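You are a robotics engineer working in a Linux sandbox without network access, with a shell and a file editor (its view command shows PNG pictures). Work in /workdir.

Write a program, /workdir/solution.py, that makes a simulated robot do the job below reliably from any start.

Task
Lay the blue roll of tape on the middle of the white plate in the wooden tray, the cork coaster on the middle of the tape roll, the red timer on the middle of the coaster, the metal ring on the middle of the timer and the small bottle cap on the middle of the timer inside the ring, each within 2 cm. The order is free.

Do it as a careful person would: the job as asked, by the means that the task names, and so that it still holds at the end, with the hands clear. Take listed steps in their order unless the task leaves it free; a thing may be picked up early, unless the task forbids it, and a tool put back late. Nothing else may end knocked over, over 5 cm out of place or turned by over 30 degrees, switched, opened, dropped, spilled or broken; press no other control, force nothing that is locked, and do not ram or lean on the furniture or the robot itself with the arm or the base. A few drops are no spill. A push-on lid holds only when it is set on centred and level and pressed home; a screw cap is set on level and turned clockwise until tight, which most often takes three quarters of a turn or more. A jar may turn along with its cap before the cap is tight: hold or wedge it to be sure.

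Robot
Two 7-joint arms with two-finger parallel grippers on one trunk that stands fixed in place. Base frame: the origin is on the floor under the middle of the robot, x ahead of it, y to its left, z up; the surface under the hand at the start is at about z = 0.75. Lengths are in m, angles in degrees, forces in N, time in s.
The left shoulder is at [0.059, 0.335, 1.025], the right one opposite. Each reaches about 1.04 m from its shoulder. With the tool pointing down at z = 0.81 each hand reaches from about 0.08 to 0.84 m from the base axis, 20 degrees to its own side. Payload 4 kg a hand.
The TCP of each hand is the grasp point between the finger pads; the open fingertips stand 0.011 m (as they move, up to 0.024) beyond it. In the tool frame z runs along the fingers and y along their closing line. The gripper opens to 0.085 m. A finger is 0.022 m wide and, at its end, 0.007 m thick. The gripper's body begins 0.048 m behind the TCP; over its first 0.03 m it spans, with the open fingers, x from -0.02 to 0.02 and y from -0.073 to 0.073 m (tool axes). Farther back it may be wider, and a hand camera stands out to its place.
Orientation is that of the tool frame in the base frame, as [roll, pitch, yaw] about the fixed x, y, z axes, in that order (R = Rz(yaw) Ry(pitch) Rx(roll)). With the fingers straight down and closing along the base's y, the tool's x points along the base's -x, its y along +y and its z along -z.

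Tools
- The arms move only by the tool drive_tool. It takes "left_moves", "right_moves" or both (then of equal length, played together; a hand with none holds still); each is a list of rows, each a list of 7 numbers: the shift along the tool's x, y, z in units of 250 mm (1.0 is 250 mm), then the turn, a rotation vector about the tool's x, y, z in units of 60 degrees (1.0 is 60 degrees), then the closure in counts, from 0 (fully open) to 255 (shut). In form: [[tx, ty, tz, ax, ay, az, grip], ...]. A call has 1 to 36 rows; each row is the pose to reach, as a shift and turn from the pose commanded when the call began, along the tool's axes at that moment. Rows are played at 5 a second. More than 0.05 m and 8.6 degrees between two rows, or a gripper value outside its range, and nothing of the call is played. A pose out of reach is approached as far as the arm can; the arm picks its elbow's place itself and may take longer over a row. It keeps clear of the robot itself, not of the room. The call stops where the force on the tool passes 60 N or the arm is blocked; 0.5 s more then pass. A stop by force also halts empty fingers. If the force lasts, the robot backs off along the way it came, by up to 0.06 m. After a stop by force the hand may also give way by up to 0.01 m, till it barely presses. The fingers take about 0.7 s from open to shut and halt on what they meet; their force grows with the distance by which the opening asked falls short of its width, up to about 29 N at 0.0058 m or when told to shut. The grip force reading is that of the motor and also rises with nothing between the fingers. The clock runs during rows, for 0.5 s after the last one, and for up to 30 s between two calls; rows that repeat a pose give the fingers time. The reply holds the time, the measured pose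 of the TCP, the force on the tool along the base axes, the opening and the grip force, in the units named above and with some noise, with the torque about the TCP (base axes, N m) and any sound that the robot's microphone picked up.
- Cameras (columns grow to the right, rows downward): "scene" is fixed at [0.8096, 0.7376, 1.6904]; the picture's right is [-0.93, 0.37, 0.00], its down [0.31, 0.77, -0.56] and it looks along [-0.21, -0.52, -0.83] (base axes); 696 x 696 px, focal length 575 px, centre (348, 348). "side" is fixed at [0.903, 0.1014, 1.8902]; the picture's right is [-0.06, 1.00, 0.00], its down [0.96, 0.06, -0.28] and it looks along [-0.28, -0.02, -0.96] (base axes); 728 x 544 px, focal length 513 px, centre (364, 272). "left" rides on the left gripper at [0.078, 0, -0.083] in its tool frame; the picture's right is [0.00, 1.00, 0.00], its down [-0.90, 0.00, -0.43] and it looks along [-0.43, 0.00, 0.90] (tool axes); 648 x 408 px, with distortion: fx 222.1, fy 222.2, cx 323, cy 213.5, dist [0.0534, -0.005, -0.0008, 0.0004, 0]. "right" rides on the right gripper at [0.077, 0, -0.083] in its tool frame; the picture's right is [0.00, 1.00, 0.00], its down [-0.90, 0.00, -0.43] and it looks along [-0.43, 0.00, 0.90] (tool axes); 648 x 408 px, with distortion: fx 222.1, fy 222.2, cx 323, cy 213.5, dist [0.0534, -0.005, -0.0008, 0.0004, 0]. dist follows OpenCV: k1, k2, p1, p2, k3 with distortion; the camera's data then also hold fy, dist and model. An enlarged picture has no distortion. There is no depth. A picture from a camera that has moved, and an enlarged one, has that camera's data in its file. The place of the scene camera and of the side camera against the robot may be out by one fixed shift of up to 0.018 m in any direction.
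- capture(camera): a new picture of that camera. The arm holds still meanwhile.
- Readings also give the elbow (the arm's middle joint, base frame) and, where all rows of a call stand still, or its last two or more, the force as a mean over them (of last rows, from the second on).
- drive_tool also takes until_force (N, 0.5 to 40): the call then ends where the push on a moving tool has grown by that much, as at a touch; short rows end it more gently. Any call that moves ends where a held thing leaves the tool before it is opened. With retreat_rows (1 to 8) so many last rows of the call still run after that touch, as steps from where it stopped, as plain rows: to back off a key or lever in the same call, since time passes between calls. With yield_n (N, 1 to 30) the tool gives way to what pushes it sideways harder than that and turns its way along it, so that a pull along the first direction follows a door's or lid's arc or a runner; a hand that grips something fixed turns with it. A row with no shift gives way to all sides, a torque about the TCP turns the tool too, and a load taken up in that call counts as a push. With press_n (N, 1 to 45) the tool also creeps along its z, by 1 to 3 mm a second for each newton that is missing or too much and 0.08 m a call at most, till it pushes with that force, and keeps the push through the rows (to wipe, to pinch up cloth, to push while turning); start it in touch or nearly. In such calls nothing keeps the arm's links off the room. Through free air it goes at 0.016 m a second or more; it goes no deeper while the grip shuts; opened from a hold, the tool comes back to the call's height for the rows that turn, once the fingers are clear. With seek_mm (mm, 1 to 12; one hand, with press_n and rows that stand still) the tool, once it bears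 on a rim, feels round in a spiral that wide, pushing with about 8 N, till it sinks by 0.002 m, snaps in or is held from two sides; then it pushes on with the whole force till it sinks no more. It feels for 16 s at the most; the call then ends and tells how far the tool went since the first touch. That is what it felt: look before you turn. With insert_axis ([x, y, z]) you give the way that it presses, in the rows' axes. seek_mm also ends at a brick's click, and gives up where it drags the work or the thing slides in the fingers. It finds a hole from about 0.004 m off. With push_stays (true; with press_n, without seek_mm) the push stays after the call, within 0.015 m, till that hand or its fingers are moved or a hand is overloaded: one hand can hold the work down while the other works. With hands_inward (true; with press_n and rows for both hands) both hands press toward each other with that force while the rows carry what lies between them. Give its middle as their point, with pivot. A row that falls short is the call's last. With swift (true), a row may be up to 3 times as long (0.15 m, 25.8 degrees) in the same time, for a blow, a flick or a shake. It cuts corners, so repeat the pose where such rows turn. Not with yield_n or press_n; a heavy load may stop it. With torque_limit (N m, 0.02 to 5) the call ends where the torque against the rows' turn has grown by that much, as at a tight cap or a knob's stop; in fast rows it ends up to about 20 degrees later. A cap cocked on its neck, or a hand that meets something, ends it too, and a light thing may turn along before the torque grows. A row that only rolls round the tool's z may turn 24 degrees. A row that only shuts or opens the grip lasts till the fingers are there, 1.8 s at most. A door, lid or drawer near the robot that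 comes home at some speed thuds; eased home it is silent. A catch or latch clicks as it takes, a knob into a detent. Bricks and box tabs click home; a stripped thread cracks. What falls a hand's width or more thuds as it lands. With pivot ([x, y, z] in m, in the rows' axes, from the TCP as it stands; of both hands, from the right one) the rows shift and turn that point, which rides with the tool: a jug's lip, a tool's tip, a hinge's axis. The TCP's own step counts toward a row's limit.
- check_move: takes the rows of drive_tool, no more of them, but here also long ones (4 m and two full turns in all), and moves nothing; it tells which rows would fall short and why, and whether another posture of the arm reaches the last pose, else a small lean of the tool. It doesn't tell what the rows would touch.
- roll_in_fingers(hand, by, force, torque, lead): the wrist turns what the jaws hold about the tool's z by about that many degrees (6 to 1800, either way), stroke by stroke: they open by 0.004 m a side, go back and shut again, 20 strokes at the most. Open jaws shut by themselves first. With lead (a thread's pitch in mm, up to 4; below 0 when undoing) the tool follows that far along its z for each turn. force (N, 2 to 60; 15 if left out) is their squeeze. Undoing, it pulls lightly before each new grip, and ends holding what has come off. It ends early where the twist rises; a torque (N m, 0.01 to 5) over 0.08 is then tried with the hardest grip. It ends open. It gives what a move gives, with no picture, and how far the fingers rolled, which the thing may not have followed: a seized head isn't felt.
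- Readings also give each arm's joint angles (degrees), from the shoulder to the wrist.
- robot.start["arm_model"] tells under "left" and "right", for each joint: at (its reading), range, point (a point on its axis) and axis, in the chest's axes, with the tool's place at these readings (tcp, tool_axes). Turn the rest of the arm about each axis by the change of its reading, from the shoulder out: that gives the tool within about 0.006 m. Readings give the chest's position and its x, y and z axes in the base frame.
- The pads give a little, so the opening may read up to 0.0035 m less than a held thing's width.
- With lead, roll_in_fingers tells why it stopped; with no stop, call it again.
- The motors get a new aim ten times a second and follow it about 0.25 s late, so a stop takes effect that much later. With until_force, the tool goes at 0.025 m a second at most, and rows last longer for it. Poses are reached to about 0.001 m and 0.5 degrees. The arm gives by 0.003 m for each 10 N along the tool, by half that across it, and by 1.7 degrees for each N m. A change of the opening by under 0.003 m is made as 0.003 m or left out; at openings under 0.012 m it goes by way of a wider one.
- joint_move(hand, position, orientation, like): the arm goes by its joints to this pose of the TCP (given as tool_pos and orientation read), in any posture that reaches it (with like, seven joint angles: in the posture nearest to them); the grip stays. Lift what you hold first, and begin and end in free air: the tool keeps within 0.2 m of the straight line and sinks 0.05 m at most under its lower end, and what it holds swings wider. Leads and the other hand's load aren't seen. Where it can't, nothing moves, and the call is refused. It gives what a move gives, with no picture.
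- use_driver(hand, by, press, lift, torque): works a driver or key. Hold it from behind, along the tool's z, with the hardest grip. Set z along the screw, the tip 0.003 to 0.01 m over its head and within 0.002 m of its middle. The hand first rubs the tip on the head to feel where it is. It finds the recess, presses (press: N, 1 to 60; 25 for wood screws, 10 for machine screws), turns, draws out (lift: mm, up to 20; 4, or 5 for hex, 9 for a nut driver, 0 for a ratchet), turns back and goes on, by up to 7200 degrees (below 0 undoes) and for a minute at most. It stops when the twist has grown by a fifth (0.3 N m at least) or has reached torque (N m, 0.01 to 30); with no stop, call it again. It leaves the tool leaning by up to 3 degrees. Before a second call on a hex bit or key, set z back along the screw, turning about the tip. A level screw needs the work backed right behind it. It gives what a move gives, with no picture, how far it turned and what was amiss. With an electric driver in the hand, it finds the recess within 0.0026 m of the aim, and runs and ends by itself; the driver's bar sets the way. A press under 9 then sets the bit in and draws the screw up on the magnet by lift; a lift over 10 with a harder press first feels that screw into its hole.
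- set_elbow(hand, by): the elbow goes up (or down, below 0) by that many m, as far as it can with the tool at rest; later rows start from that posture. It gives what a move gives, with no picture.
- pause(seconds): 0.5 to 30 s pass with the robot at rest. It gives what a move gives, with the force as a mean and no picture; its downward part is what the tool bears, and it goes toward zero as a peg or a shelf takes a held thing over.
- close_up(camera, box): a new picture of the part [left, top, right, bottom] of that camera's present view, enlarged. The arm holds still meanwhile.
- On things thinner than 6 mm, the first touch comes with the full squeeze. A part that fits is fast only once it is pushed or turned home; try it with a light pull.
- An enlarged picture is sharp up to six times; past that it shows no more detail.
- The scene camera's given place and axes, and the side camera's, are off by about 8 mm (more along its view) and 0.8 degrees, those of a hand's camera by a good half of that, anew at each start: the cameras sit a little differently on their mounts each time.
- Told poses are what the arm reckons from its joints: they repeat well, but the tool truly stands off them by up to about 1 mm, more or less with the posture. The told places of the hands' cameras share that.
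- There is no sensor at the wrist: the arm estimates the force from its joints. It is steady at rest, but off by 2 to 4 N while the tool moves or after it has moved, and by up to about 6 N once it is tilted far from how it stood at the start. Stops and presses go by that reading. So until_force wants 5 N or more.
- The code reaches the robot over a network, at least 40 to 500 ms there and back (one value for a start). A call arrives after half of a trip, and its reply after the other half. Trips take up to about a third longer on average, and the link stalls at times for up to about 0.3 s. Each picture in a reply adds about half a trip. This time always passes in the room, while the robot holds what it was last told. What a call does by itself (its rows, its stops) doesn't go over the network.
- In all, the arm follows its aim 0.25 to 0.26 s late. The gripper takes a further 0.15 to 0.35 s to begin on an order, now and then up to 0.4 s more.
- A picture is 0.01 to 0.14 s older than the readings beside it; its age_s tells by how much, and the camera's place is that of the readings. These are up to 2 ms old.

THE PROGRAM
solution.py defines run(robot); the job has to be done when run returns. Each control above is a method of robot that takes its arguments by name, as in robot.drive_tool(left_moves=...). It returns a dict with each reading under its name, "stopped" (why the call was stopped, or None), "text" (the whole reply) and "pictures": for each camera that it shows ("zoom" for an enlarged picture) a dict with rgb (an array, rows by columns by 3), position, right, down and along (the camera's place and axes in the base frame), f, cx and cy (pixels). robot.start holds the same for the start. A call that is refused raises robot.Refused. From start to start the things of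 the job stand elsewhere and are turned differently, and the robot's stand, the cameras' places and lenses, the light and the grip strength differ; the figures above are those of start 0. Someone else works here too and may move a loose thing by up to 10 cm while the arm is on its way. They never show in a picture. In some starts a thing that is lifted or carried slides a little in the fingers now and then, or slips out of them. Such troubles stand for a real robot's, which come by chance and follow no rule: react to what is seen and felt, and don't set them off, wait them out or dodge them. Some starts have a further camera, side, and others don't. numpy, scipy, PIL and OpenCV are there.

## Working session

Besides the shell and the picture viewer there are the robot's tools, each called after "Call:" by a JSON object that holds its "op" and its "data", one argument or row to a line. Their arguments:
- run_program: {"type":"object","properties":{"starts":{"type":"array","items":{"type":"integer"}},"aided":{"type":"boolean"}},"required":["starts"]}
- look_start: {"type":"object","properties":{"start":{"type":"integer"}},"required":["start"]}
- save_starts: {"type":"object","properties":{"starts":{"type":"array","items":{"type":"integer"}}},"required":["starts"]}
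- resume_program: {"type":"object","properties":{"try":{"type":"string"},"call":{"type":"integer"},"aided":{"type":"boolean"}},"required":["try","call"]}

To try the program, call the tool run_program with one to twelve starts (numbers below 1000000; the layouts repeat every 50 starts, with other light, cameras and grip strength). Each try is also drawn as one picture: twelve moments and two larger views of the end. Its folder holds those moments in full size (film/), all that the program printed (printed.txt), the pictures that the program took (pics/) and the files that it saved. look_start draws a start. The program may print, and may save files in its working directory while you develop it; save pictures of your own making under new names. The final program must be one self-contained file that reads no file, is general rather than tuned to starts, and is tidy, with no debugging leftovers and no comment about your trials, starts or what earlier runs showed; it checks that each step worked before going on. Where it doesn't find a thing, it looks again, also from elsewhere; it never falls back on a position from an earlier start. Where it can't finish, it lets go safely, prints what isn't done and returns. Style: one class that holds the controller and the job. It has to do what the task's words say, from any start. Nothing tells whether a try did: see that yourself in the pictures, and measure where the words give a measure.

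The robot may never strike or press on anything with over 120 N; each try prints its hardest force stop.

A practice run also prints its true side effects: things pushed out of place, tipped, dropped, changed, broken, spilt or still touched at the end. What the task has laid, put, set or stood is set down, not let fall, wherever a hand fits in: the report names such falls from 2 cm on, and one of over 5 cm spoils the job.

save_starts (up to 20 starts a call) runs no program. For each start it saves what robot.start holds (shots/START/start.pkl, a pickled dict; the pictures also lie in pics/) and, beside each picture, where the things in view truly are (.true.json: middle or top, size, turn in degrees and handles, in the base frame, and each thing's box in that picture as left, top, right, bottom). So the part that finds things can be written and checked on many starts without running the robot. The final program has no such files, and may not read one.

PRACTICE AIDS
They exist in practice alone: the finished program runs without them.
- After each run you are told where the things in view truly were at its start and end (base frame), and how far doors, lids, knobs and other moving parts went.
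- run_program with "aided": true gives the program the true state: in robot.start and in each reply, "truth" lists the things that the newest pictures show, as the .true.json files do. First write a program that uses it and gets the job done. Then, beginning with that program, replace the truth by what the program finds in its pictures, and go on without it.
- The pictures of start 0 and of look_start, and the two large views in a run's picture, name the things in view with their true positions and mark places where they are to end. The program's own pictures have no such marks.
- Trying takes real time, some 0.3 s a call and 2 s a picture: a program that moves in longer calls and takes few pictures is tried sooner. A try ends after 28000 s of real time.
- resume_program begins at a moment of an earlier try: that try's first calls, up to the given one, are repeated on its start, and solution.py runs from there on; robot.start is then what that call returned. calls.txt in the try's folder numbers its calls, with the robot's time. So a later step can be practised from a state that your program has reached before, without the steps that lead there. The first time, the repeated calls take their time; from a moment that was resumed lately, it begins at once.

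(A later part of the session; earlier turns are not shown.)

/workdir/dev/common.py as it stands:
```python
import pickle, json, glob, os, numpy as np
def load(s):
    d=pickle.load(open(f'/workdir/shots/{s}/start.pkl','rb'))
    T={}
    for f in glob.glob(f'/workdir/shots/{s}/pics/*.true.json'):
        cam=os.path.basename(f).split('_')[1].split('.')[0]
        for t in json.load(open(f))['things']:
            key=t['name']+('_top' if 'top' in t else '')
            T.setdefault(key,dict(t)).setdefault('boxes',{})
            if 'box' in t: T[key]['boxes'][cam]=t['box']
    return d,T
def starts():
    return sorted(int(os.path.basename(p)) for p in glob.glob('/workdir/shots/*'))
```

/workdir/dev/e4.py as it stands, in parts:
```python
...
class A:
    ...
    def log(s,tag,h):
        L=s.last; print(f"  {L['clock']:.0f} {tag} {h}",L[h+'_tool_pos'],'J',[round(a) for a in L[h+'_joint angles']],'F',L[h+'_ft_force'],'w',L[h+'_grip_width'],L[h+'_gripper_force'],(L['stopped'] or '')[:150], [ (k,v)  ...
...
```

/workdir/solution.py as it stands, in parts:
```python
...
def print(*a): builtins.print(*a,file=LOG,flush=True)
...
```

View /workdir/dev/m.png

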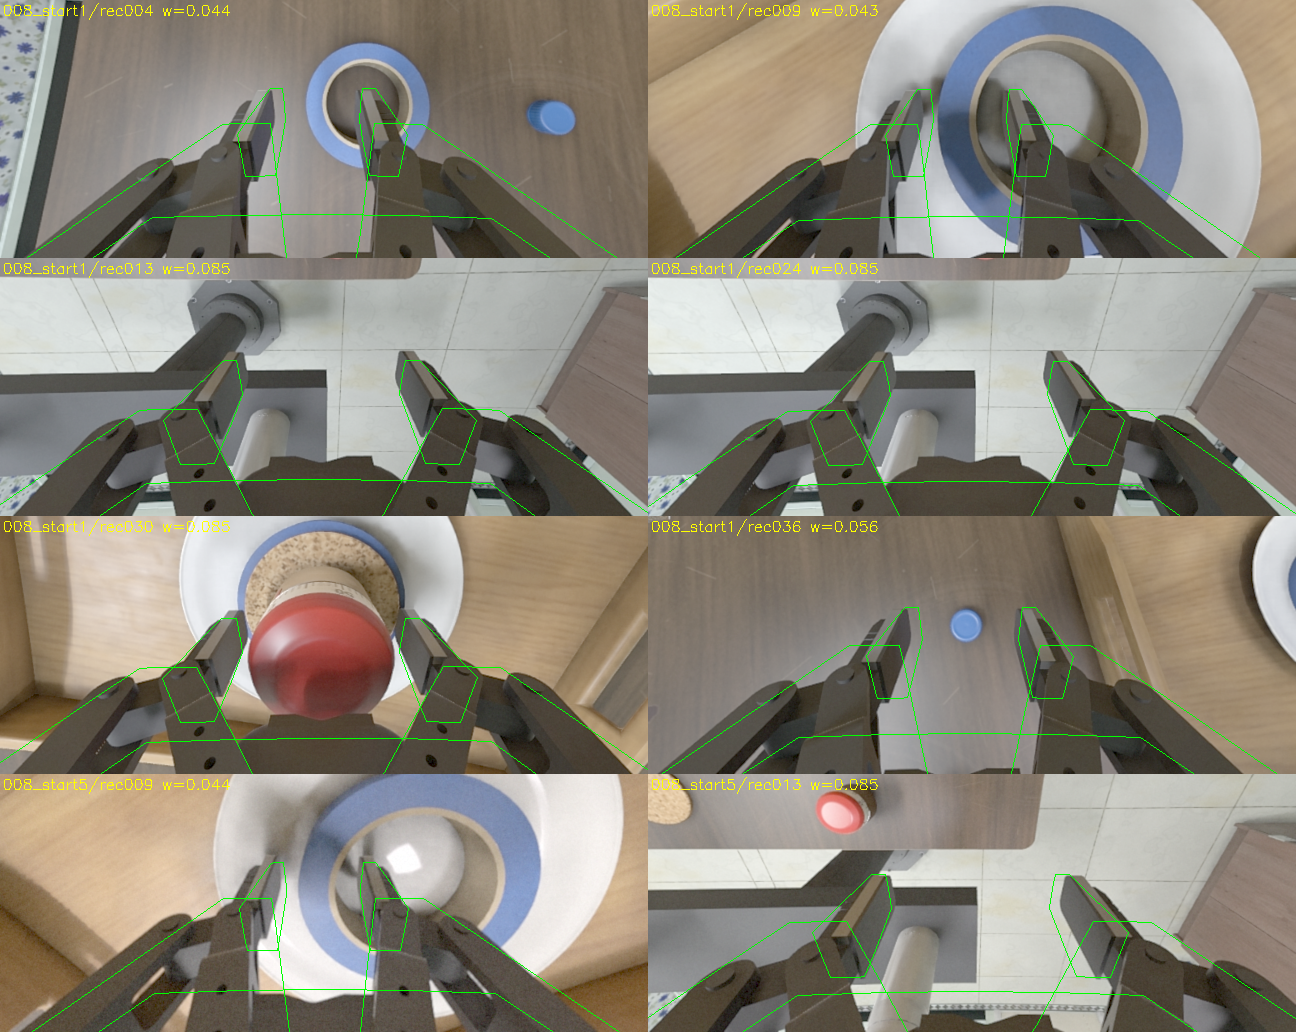

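```bash
cd /workdir/dev; python3 -c "
from common import *
np.set_printoptions(precision=4,suppress=True)
d,T=load(1)
m=d['arm_model']; print(m.keys()); 
for k,v in m['left'].items(): print(k,v)
print(np.array([load(s)[0]['chest position'] for s in starts()]).std(0), np.array([load(s)[0]['chest axes'] for s in starts()]).std(0).max())
print(T['wooden tray']); print(T['kitchen timer']); print(T['dial']); print(T['lid']); print(T['side plate']); print(T['napkin ring'])
"; ls ../runs/008_start1/pics/020_zoom.json; cat ../runs/008_start1/pics/020_zoom.json; python3 -c "
import cv2; print(cv2.imread('/workdir/runs/008_start1/pics/020_zoom.png').shape)"
```

```text
dict_keys(['left', 'right'])
at [-20.24, 23.88, 20.28, 80.79, -8.31, 76.69, -139.17]
range [[-175.0, 175.0], [-126.0, 126.0], [-175.0, 175.0], [2.0, 145.0], [-175.0, 175.0], [-117.0, 117.0], [-175.0, 175.0]]
point [[0.06, 0.33, -0.1284], [0.0581, 0.335, 0.0], [0.1358, 0.3705, 0.1924], [0.2197, 0.3951, 0.3838], [0.3772, 0.5228, 0.3353], [0.4554, 0.5901, 0.3111], [0.4558, 0.5901, 0.1436]]
axis [[0.0, 0.0, -1.0], [-0.346, 0.9382, 0.0], [0.3798, 0.1401, 0.9144], [-0.6219, 0.7704, 0.1403], [0.7367, 0.6364, -0.2286], [-0.6537, 0.7567, -0.0004], [0.0015, 0.0009, -1.0]]
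slides [False, False, False, False, False, False, False]
tcp [0.456, 0.5902, 0.0016]
tool_axes [[-1.0, 0.0001, -0.0015], [0.0001, 1.0, 0.0009], [0.0015, 0.0009, -1.0]]
[0.0001 0.0001 0.0001] 7.599342076785336e-05
../runs/008_start1/pics/020_zoom.json
{"position": [0.8151, -0.1362, 0.9762], "right": [-0.5731, -0.8194, 0.0003], "down": [-0.8116, 0.5676, -0.1385], "along": [0.1133, -0.0797, -0.9903], "f": 402.1, "cx": 324.1, "cy": 184.9, "age_s": 0.107}(411, 648, 3)Traceback (most recent call last):
  File "<string>", line 8, in <module>
    print(T['wooden tray']); print(T['kitchen timer']); print(T['dial']); print(T['lid']); print(T['side plate']); print(T['napkin ring'])
          ~^^^^^^^^^^^^^^^
KeyError: 'wooden tray'
```

```bash
cd /workdir/dev; cat > see.py <<'E'
from collections import namedtuple
from itertools import product

import cv2
import numpy as np
from scipy.optimize import least_squares
from scipy.spatial.transform import Rotation

TABLE = 0.75
UP = np.array([0.0, 0.0, 1.0])
OPEN = 0.0853

# outline: (radius, height) of the level circles whose hull shows in the thing's tint.
Thing = namedtuple('Thing', 'radius height tint outline')
THINGS = {
    'plate': Thing(0.100, 0.020, 'pale', [(0.100, 0.020)]),
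    'tape': Thing(0.056, 0.025, 'blue', [(0.056, 0.0), (0.056, 0.025)]),
    'coaster': Thing(0.050, 0.006, 'cork', [(0.050, 0.003), (0.050, 0.006)]),
    'timer': Thing(0.031, 0.0625, 'red', [(0.020, 0.0625), (0.028, 0.057), (0.031, 0.048)]),
    'cap': Thing(0.016, 0.013, 'blue', [(0.016, 0.0), (0.016, 0.012)]),
    'ring': Thing(0.023, 0.028, 'rim', [(0.021, 0.028)]),
}


def rays(count):
    angles = np.arange(count) * 2 * np.pi / count
    return np.column_stack([np.cos(angles), np.sin(angles), np.zeros(count)])


def fingertip(width):
    """How far the fingertips stand beyond the TCP at this opening."""
    return np.interp(width, [0.0184, 0.0354, 0.0452, 0.0653, OPEN], [0.024, 0.0227, 0.0213, 0.0174, 0.0106])


def gripper_parts(width):
    """Points on the convex parts of the fingers and the palm, in the tool frame."""
    def loft(front, back):
        ends = [np.array([(x, y, z) for x in (-depth, 0, depth) for y in np.linspace(*span, 3)])
                for depth, span, z in (front, back)]
        return np.vstack(np.linspace(*ends, 6))

    tip, half = fingertip(width), width / 2
    pad = loft((0.011, (half, half + 0.007), tip), (0.012, (half, half + 0.012), tip - 0.036))
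    link = loft((0.015, (half, half + 0.016), tip - 0.038), (0.02, (0.008, 0.056 + 0.2 * width), -0.066))
    palm = loft((0.03, (-0.03, 0.03), -0.052), (0.04, (-0.04, 0.04), -0.085))
    return [pad, link, pad * [1, -1, 1], link * [1, -1, 1], palm]


def project(view, points):
    """Pixel columns and rows of points in the base frame."""
    local = (points - view['position']) @ view['axes']
    depth = np.maximum(local[..., 2], 1e-3)
    x, y = local[..., 0] / depth, local[..., 1] / depth
    k1, k2, p1, p2, k3 = view.get('dist', np.zeros(5))
    r2 = np.minimum(x * x + y * y, 6)
    gain = 1 + r2 * (k1 + r2 * (k2 + r2 * k3))
    x, y = x * gain + 2 * p1 * x * y + p2 * (r2 + 2 * x * x), y * gain + p1 * (r2 + 2 * y * y) + 2 * p2 * x * y
    return view['cx'] - 0.5 + view['f'] * x, view['cy'] - 0.5 + view.get('fy', view['f']) * y


def tints(rgb):
    """Colour measures, scaled so that a thing stands out from its ground by 1 or more."""
    r, g, b = cv2.split(cv2.GaussianBlur(rgb.astype(np.float32), (0, 0), 0.6))
    total = r + g + b + 30
    return {'blue': np.maximum((b - r) / total, 0) / 0.15,
            'red': np.maximum((r - g) / total, 0.1) / 0.12,
            'cork': np.log(np.maximum(r - 0.75 * b, 0) + 25) / 0.5,
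            'pale': np.log(b + 20) / 0.5,
            'rim': np.log(total) / 0.2}


def sample(view, tint, points):
    """The tint seen at a 2-D array of points; NaN where they are hidden or out of view."""
    columns, rows = project(view, points)
    return cv2.remap(view['tints'][tint], columns.astype(np.float32), rows.astype(np.float32),
                     cv2.INTER_LINEAR, borderValue=np.nan)


def scan(view, thing, centre, span):
    """The best match of the thing's outline within span of centre, at its height: score and place."""
    step, band = (0.001, 0.003) if thing.tint == 'rim' else (0.002, 0.004)
    counts, pad = (np.ones(2) * span / step).astype(int), int((thing.radius + band) / step) + 1
    xs, ys = (np.arange(-n - pad, n + pad + 1) * step for n in counts)
    grid = centre + np.stack(np.broadcast_arrays(xs[:, None], ys, 0), axis=-1)
    layers = [(radius, sample(view, thing.tint, grid + height * UP)) for radius, height in thing.outline]

    def along(ray, offset):
        shifts = [(pad + np.round(ray * (radius + offset) / step).astype(int), layer) for radius, layer in layers]
        return [layer[i:i + 2 * counts[0] + 1, j:j + 2 * counts[1] + 1] for (i, j, _), layer in shifts]

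    total = seen = 0
    for ray in rays(24):
        if thing.tint == 'rim':
            contrast = along(ray, 0)[0] - np.maximum(along(ray, -band)[0], along(ray, band)[0])
        else:
            contrast = along(ray, -band)[-1] - np.min(along(ray, band), axis=0)
        total = total + np.nan_to_num(np.clip(contrast, -1, 1))
        seen = seen + np.isfinite(contrast)
    score = cv2.GaussianBlur(total / np.maximum(seen, 16), (0, 0), 1)
    return score, grid[pad:-pad, pad:-pad]


def trace(view, thing, spot, reach):
    """Points on the thing's edge, sought along rays across the outline that it would have at spot."""
    ways, step = rays(90), 0.0003
    radii, heights = np.array(thing.outline).T
    sight = spot - view['position']
    outer = np.argmax(((ways @ sight)[:, None] + radii) / -(sight[2] + heights), axis=1)
    expected = spot + ways * radii[outer, None] + UP * heights[outer, None]
    lag = int(max(1.5 * np.linalg.norm(sight) / view['f'], 0.001) / step)
    offsets = np.arange(-int(reach / step) - lag, int(reach / step) + lag + 1) * step
    profile = sample(view, thing.tint, expected[:, None] + ways[:, None] * offsets[:, None])
    inner, middle, beyond = profile[:, :-2 * lag], profile[:, lag:-lag], profile[:, 2 * lag:]
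    response = middle - (inner + beyond) / 2 if thing.tint == 'rim' else inner - beyond
    seen = np.isfinite(response).all(axis=1)
    response = response[seen]
    strength = response.max(axis=1)
    weight = np.maximum(response - 0.7 * strength[:, None], 1e-9)
    weight *= np.abs(np.arange(weight.shape[1]) - response.argmax(axis=1)[:, None]) <= lag
    found = weight @ offsets[lag:-lag] / weight.sum(axis=1)
    return expected[seen], ways[seen], found, strength > 0.4


def fit(view, thing, spot, loose=False):
    """Refine spot by the thing's edge; with loose, its height too. Gives the place and the share of edge found."""
    spot = np.array(spot, float)
    for reach in (0.007, 0.004, 0.002):
        points, ways, offsets, clear = trace(view, thing, spot, reach)
        sight = points - view['position']
        slopes = np.column_stack([ways[:, :2], loose * (sight * ways).sum(axis=1) / -sight[:, 2]])
        shift = np.zeros(3)
        for limit in np.linspace(1.5 * reach, reach / 2, 6):
            weight = clear * np.maximum(1 - ((offsets - slopes @ shift) / limit) ** 2, 0) ** 2
            shift = np.linalg.solve(slopes.T * weight @ slopes + 0.01 * np.eye(3), slopes.T * weight @ offsets)
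        spot += shift
    good = weight > 0
    return spot, good.sum() / max(len(good), 45), (points + ways * offsets[:, None])[good]


def make_view(picture, pose=None, width=OPEN, mount=np.zeros(6)):
    axes = np.column_stack([picture['right'], picture['down'], picture['along']])
    view = dict(picture, axes=axes @ Rotation.from_rotvec(mount[3:]).as_matrix(),
                position=picture['position'] + axes @ mount[:3], tints=tints(picture['rgb']))
    if pose is not None:
        for part in gripper_parts(width):
            hull = cv2.convexHull(np.column_stack(project(view, pose[0] + part @ pose[1].T)).astype(np.int32))
            for image in view['tints'].values():
                cv2.fillConvexPoly(image, hull, np.nan)
    return view


def calibrate(sightings, spot, thing):
    """sightings: (position, axes, edge points) by the nominal camera."""
    radius, height = thing.outline[0]
    def residuals(x):
        out = [x[:6] / [.004, .004, .004, .008, .008, .008]]
        turn = Rotation.from_rotvec(x[3:6]).as_matrix()
        for position, axes, sights in sightings:
            eye, ways = position + axes @ x[:3], sights @ (axes @ turn).T
            edge = eye + ways * ((spot[2] + height - eye[2]) / ways[:, 2:])
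            out.append((np.linalg.norm(edge[:, :2] - x[6:8], axis=1) - radius - x[8]) / 0.002)
        return np.concatenate(out + [[x[8] / 0.0003]])
    r = least_squares(residuals, [0] * 6 + list(spot[:2]) + [0], x_scale=0.005)
    return r.x, np.sqrt(np.mean(r.fun[6:-1] ** 2)) * 0.002
E
cat > recs.py <<'E'
import pickle,glob,numpy as np
from see import *
np.set_printoptions(precision=1,suppress=True,linewidth=170)
N={'tape':'masking tape','coaster':'coaster','timer':'kitchen timer','cap':'lid','ring':'napkin ring','plate':'side plate_top'}
DZ={'tape':-.0125,'coaster':-.003,'timer':-.017,'cap':-.0065,'ring':-.014,'plate':-.006}
def true(T,n):
    t=T[N[n]]; return np.array(t.get('centre',t.get('top')))+UP*DZ[n]
def pose(d,h): return np.array(d[h+'_tool_pos']),Rotation.from_euler('xyz',d[h+'_orientation'],degrees=True).as_matrix()
def recs(run):
    for f in sorted(glob.glob(run+'/rec*.pkl')):
        d=pickle.load(open(f,'rb')); cam,pic=list(d['pictures'].items())[0]
        if cam in('left','right'): yield f[-7:-4],cam,pic,d
if __name__=='__main__':
  for run in sorted(glob.glob('../runs/008_*')):
    S={'left':[],'right':[]}
    for k,h,pic,d in recs(run):
        v=make_view(pic,pose(d,h),d[h+'_grip_width']); p=true(d['T'],'plate')
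        if np.linalg.norm(p-v['position'])>.5: continue
        sc,g=scan(v,THINGS['plate'],p,.02); i=np.unravel_index(sc.argmax(),sc.shape)
        if sc.max()<.5: continue
        q,ql,pts=fit(v,THINGS['plate'],g[i],True)
        if ql>.7: S[h].append((v['position'],v['axes'],(pts-v['position'])@v['axes']))
    M={}
    for h in S:
        if not S[h]: continue
        x,e=calibrate(S[h],p,THINGS['plate']); M[h]=x[:6]
        print(run[-10:],h,len(S[h]),'t',x[:3]*1e3,'w',np.degrees(x[3:6])*10,'plate err',(x[6:8]-p[:2])*1e3,'dr %.2f rms %.2f'%(x[8]*1e3,e*1e3),p[2])
    pickle.dump(M,open(run+'/mount.pk','wb'))
E
python3 recs.py
```

```text
008_start1 left 16 t [3.5 1.  8.2] w [-4.2  3.4  0.4] plate err [-0.  -0.3] dr 0.20 rms 0.28 0.759
008_start1 right 2 t [ 0.   2.8 -9.4] w [0.2 0.4 0.2] plate err [1.6 0.6] dr -0.01 rms 0.29 0.759
08_start14 left 16 t [-2.1 -1.5 -1.3] w [0.6 1.8 1.2] plate err [0.8 0.6] dr 0.05 rms 0.27 0.759
08_start14 right 3 t [0.  0.1 0.6] w [ 1.6  3.6 -0.2] plate err [-2.7 -0.2] dr 0.04 rms 0.24 0.759
08_start17 left 9 t [  2.1   1.6 -15. ] w [-5.1  2.5 -0.6] plate err [0.2 1.7] dr 0.21 rms 0.29 0.759
08_start17 right 2 t [-0.   0.2 -1.6] w [-1.3 -2.5 -0.3] plate err [ 4.1 -2.8] dr -0.04 rms 0.27 0.759
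008_start2 left 15 t [-2.4  2.4 -1.2] w [-2.4 -3.5  0.6] plate err [-1.   1.3] dr -0.01 rms 0.36 0.759
008_start2 right 3 t [-0.   0.6 -4.6] w [ 1.2 -2.7 -0.3] plate err [ 2.2 -1.4] dr 0.05 rms 0.30 0.759
008_start5 left 14 t [1.9 3.9 2.3] w [-7.4 -1.1 -5.6] plate err [-0. -0.] dr 0.11 rms 0.29 0.759
008_start5 right 3 t [ 0. -1.  2.] w [ 3.9 -0.9 -0.4] plate err [ 5.4 -0.2] dr 0.12 rms 0.21 0.759
008_start9 left 13 t [-6.4  5.3  1.1] w [0.8 0.  6.1] plate err [-0.3  0.7] dr -0.10 rms 0.28 0.759
008_start9 right 3 t [-0.   2.4 -5. ] w [ 3.2 -1.5 -0.6] plate err [-0.3 -1. ] dr -0.11 rms 0.34 0.759
```

```bash
cd /workdir/dev; cat > ev1.py <<'E'
from recs import *
import collections,sys
R=collections.defaultdict(list)
for run in sorted(glob.glob('../runs/008_*')):
    M=pickle.load(open(run+'/mount.pk','rb'))
    for k,h,pic,d in recs(run):
        if h!='left': continue
        v=make_view(pic,pose(d,h),d[h+'_grip_width'],M[h]); vis=[t['name'] for t in d['truth']]
        for n in ('tape','coaster','timer','cap','ring'):
            if N[n] not in vis: continue
            p=true(d['T'],n); D=np.linalg.norm(p-v['position'])
            if D>.45: continue
            tcp=np.linalg.norm((p-pose(d,h)[0]))
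            st=('held' if d[h+'_gripper_force']>10 and tcp<.06 else 'near' if tcp<.06 else 'far')+('_tab' if p[2]<.755 else '_up')
            sc,g=scan(v,THINGS[n],p,.012); i=np.unravel_index(sc.argmax(),sc.shape)
            q,ql,_=fit(v,THINGS[n],g[i]); q2,ql2,_=fit(v,THINGS[n],g[i],True)
            R[n,st].append([sc.max()*10,ql*10,np.linalg.norm(q-p)*1e3,np.linalg.norm((q2-p)[:2])*1e3,(q2-p)[2]*1e3,D*100])
for k in sorted(R):
    a=np.array(R[k]); print(k,len(a),'score,qual,err,errloose,dz,D  med',np.median(a,0),'p10',np.percentile(a,10,0)[:2],'p90',np.percentile(a,90,0)[2:5])
E
python3 ev1.py
```

```text
('cap', 'far_tab') 80 score,qual,err,errloose,dz,D  med [ 0.   0.  17.  17.   0.  35.5] p10 [0. 0.] p90 [17.  21.1  0. ]
('cap', 'far_up') 43 score,qual,err,errloose,dz,D  med [ 6.3  3.8  4.  17.  -8.3 25.7] p10 [0. 0.] p90 [17.  18.6  0. ]
('cap', 'held_up') 16 score,qual,err,errloose,dz,D  med [  7.6   4.5   2.9   5.3 -15.3  13.7] p10 [4.2 3.6] p90 [ 3.9 11.4 -5.9]
('cap', 'near_tab') 6 score,qual,err,errloose,dz,D  med [ 9.5  7.6  1.3  3.4 -5.2 13.4] p10 [9.4 5.4] p90 [ 1.6  4.5 -4. ]
('cap', 'near_up') 10 score,qual,err,errloose,dz,D  med [  8.4   4.3   2.4  11.  -20.4  13.2] p10 [6.8 3.5] p90 [ 4.3 16.4 -8.3]
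('coaster', 'far_tab') 38 score,qual,err,errloose,dz,D  med [ 4.4  5.7  2.  13.1  0.  37.9] p10 [0. 0.] p90 [17. 17.  0.]
('coaster', 'far_up') 86 score,qual,err,errloose,dz,D  med [ 6.6  7.5  1.7  1.7 -0.8 27.3] p10 [0. 0.] p90 [17.  17.   1.2]
('ring', 'far_tab') 114 score,qual,err,errloose,dz,D  med [ 0.   0.  17.  17.   0.  39.2] p10 [0. 0.] p90 [17. 17.  0.]
('ring', 'far_up') 7 score,qual,err,errloose,dz,D  med [-1.   9.2  1.3  1.3 -1.  21.1] p10 [-1.6  6.1] p90 [ 5.7  6.6 -0.1]
('ring', 'held_up') 12 score,qual,err,errloose,dz,D  med [-0.3  7.1  1.8  2.3  1.3 13.4] p10 [-0.8  3.6] p90 [4.8 7.3 8. ]
('ring', 'near_tab') 6 score,qual,err,errloose,dz,D  med [ 3.7  9.7  1.2  1.1 -1.2 13.4] p10 [2.4 9.4] p90 [ 1.6  1.5 -0.7]
('ring', 'near_up') 5 score,qual,err,errloose,dz,D  med [-2.1  8.2  1.2  1.4 -0.1 13.5] p10 [-3.3  6. ] p90 [6.  8.  4.4]
('tape', 'far_tab') 16 score,qual,err,errloose,dz,D  med [ 9.6  9.4  1.7  1.5  1.8 37.1] p10 [3.7 3.3] p90 [9.5 9.5 6. ]
('tape', 'far_up') 121 score,qual,err,errloose,dz,D  med [ 4.8  6.9  1.3  1.4 -0.5 29.7] p10 [0. 0.] p90 [17.  17.   0.3]
('tape', 'held_up') 12 score,qual,err,errloose,dz,D  med [ 8.6  9.8  0.9  1.  -0.4 14.3] p10 [8.5 9. ] p90 [1.9 1.9 0. ]
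('tape', 'near_tab') 6 score,qual,err,errloose,dz,D  med [ 9.7  9.6  0.7  0.8  0.6 14.4] p10 [9.6 9.2] p90 [1.2 1.5 0.9]
('tape', 'near_up') 6 score,qual,err,errloose,dz,D  med [ 9.6  9.8  0.9  0.9 -0.8 14.5] p10 [9.4 8.4] p90 [ 1.5  1.3 -0.7]
('timer', 'far_tab') 5 score,qual,err,errloose,dz,D  med [ 0.   0.  17.  17.   0.  42.5] p10 [0. 0.] p90 [17. 17.  0.]
('timer', 'far_up') 64 score,qual,err,errloose,dz,D  med [ 6.1  5.3  3.4  4.9 -3.6 29.1] p10 [0. 0.] p90 [17. 17.  0.]
```

```bash
cd /workdir/dev; cat > ev2.py <<'E'
from recs import *
import collections,sys
def crop(v,n,p,q,pts,tint=False,S=200):
    th=THINGS[n]; c=np.array(project(v,p+UP*th.height*.7)); rad=th.radius*1.7*v['f']/np.linalg.norm(p+UP*th.height*.7-v['position'])
    s=S/2/rad; A=np.array([[s,0,S/2-s*c[0]],[0,s,S/2-s*c[1]]])
    src=(255*(v['rgb'][:,:,::-1]/255.)**.7).astype('u1')
    if tint: t=v['tints'][th.tint]; t0=t[int(max(c[1]-rad,0)):int(c[1]+rad),int(max(c[0]-rad,0)):int(c[0]+rad)]; src=cv2.cvtColor(np.nan_to_num(np.clip((t-np.nanmin(t0))/(np.nanmax(t0)-np.nanmin(t0)),0,1)*255).astype('u1'),cv2.COLOR_GRAY2BGR)
    im=cv2.warpAffine(src,A,(S,S),flags=cv2.INTER_CUBIC)
    def dots(P,col):
        if len(P):
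            for u,w in zip(*project(v,P)): cv2.circle(im,(int(round(s*u+A[0,2])),int(round(s*w+A[1,2]))),0,col,1)
    if not tint:
        for r,h in th.outline: dots(p+rays(40)*r+UP*h,(0,255,0))
    dots(pts,(0,255,255) if not tint else (0,0,255))
    cv2.putText(im,' '.join('%.1f'%x for x in (q-p)*1e3),(2,12),0,.4,(255,255,0),1)
    return im
def sheet(ims,cols,out='m.png'):
    ims=ims+[ims[0]*0]*(-len(ims)%cols); cv2.imwrite(out,np.vstack([np.hstack(ims[i:i+cols]) for i in range(0,len(ims),cols)]))
if __name__=='__main__':
  ims=[]
  for run in sorted(glob.glob('../runs/008_*'))[:int(sys.argv[3])]:
    M=pickle.load(open(run+'/mount.pk','rb')); seen=set()
    for k,h,pic,d in recs(run):
        if h!='left': continue
        n=sys.argv[1]; p=true(d['T'],n); v=make_view(pic,pose(d,h),d[h+'_grip_width'],M[h]); D=np.linalg.norm(p-v['position'])
        tcp=np.linalg.norm((p-pose(d,h)[0]))
        st=('held' if d[h+'_gripper_force']>10 and tcp<.06 else 'near' if tcp<.06 else 'far')+('_tab' if p[2]<.8 else '_up')
        if D>.3 or st in seen or st not in sys.argv[2]: continue
        q,ql,pts=fit(v,THINGS[n],p,True)
        if not len(pts): continue
        seen.add(st); ims+=[crop(v,n,p,q,pts),crop(v,n,p,q,pts,True)]
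  sheet(ims,8)
E
python3 ev2.py cap near_tab,held_up,far_up,far_tab 5
```

```text
(no output)
```

View /workdir/dev/m.png

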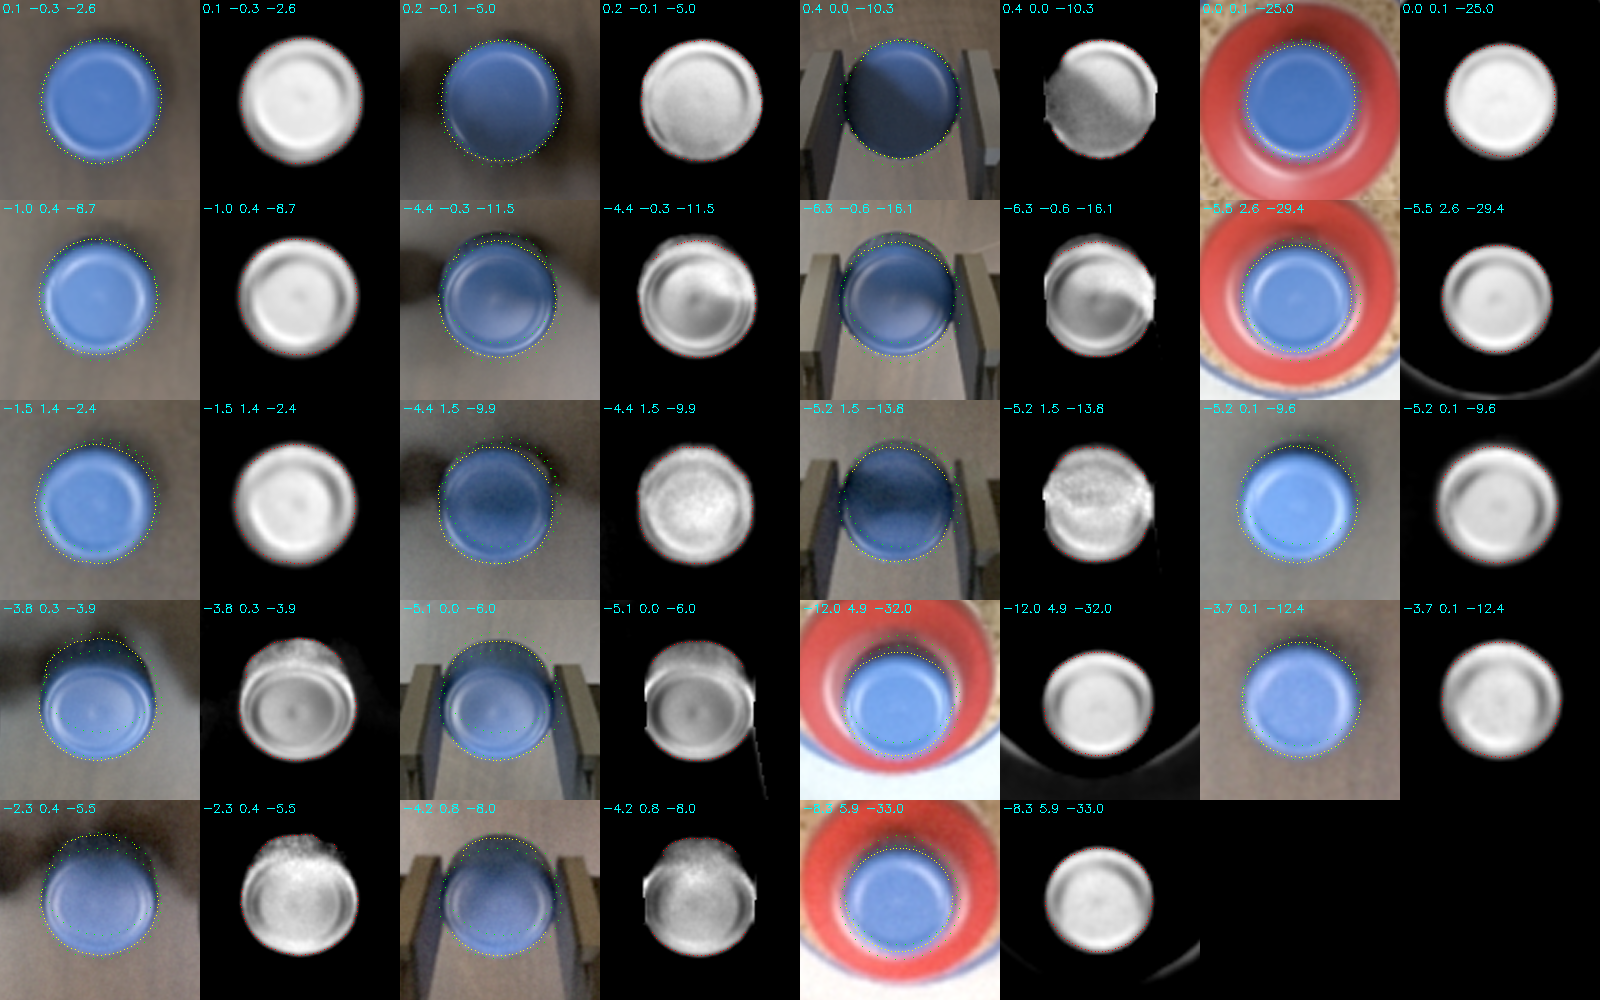

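```bash
cd /workdir/dev; python3 - <<'E'
s=open('see.py').read()
s=s.replace("""'blue': np.maximum((b - r) / total, 0) / 0.15,
            'red': np.maximum((r - g) / total, 0.1) / 0.12,""","""'blue': (b - r) / total / 0.15,
            'red': ((r - g) / total - 0.12) / 0.12,""")
s=s.replace("""            contrast = along(ray, -band)[-1] - np.min(along(ray, band), axis=0)""","""            contrast = along(ray, -band)[-1] - np.maximum(np.min(along(ray, band), axis=0), 0)""")
s=s.replace("""        sight = points - view['position']
        slopes = np.column_stack([ways[:, :2], loose * (sight * ways).sum(axis=1) / -sight[:, 2]])
""","""        slopes = ways + UP
""")
s=s.replace("0.01 * np.eye(3), slopes.T","np.diag([0.01, 0.01, 3]), slopes.T").replace("        spot += shift\n","        spot[:2] += shift[:2]\n    view['dr']=shift[2]\n")
s=s.replace("[(0.016, 0.0), (0.016, 0.012)]","[(0.0155, 0.003), (0.0155, 0.012)]")
open('see.py','w').write(s)
s=open('ev2.py').read()
s=s.replace("for x in (q-p)*1e3)","for x in np.r_[(q-p)[:2],v.get('dr',0)]*1e3)")
open('ev2.py','w').write(s)
E
python3 ev2.py ring near_tab,held_up,far_up,near_up 5; cp m.png m1.png;  python3 ev2.py timer far_up 5; python3 -c "
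import cv2,numpy as np
cv2.imwrite('m.png',np.vstack([cv2.imread('m1.png')[:800],cv2.imread('m.png')[:200]]))"
```

```text
Traceback (most recent call last):
  File "/workdir/dev/ev2.py", line 32, in <module>
    sheet(ims,8)
    ~~~~~^^^^^^^
  File "/workdir/dev/ev2.py", line 18, in sheet
    ims=ims+[ims[0]*0]*(-len(ims)%cols); cv2.imwrite(out,np.vstack([np.hstack(ims[i:i+cols]) for i in range(0,len(ims),cols)]))
             ~~~^^^
IndexError: list index out of range
```

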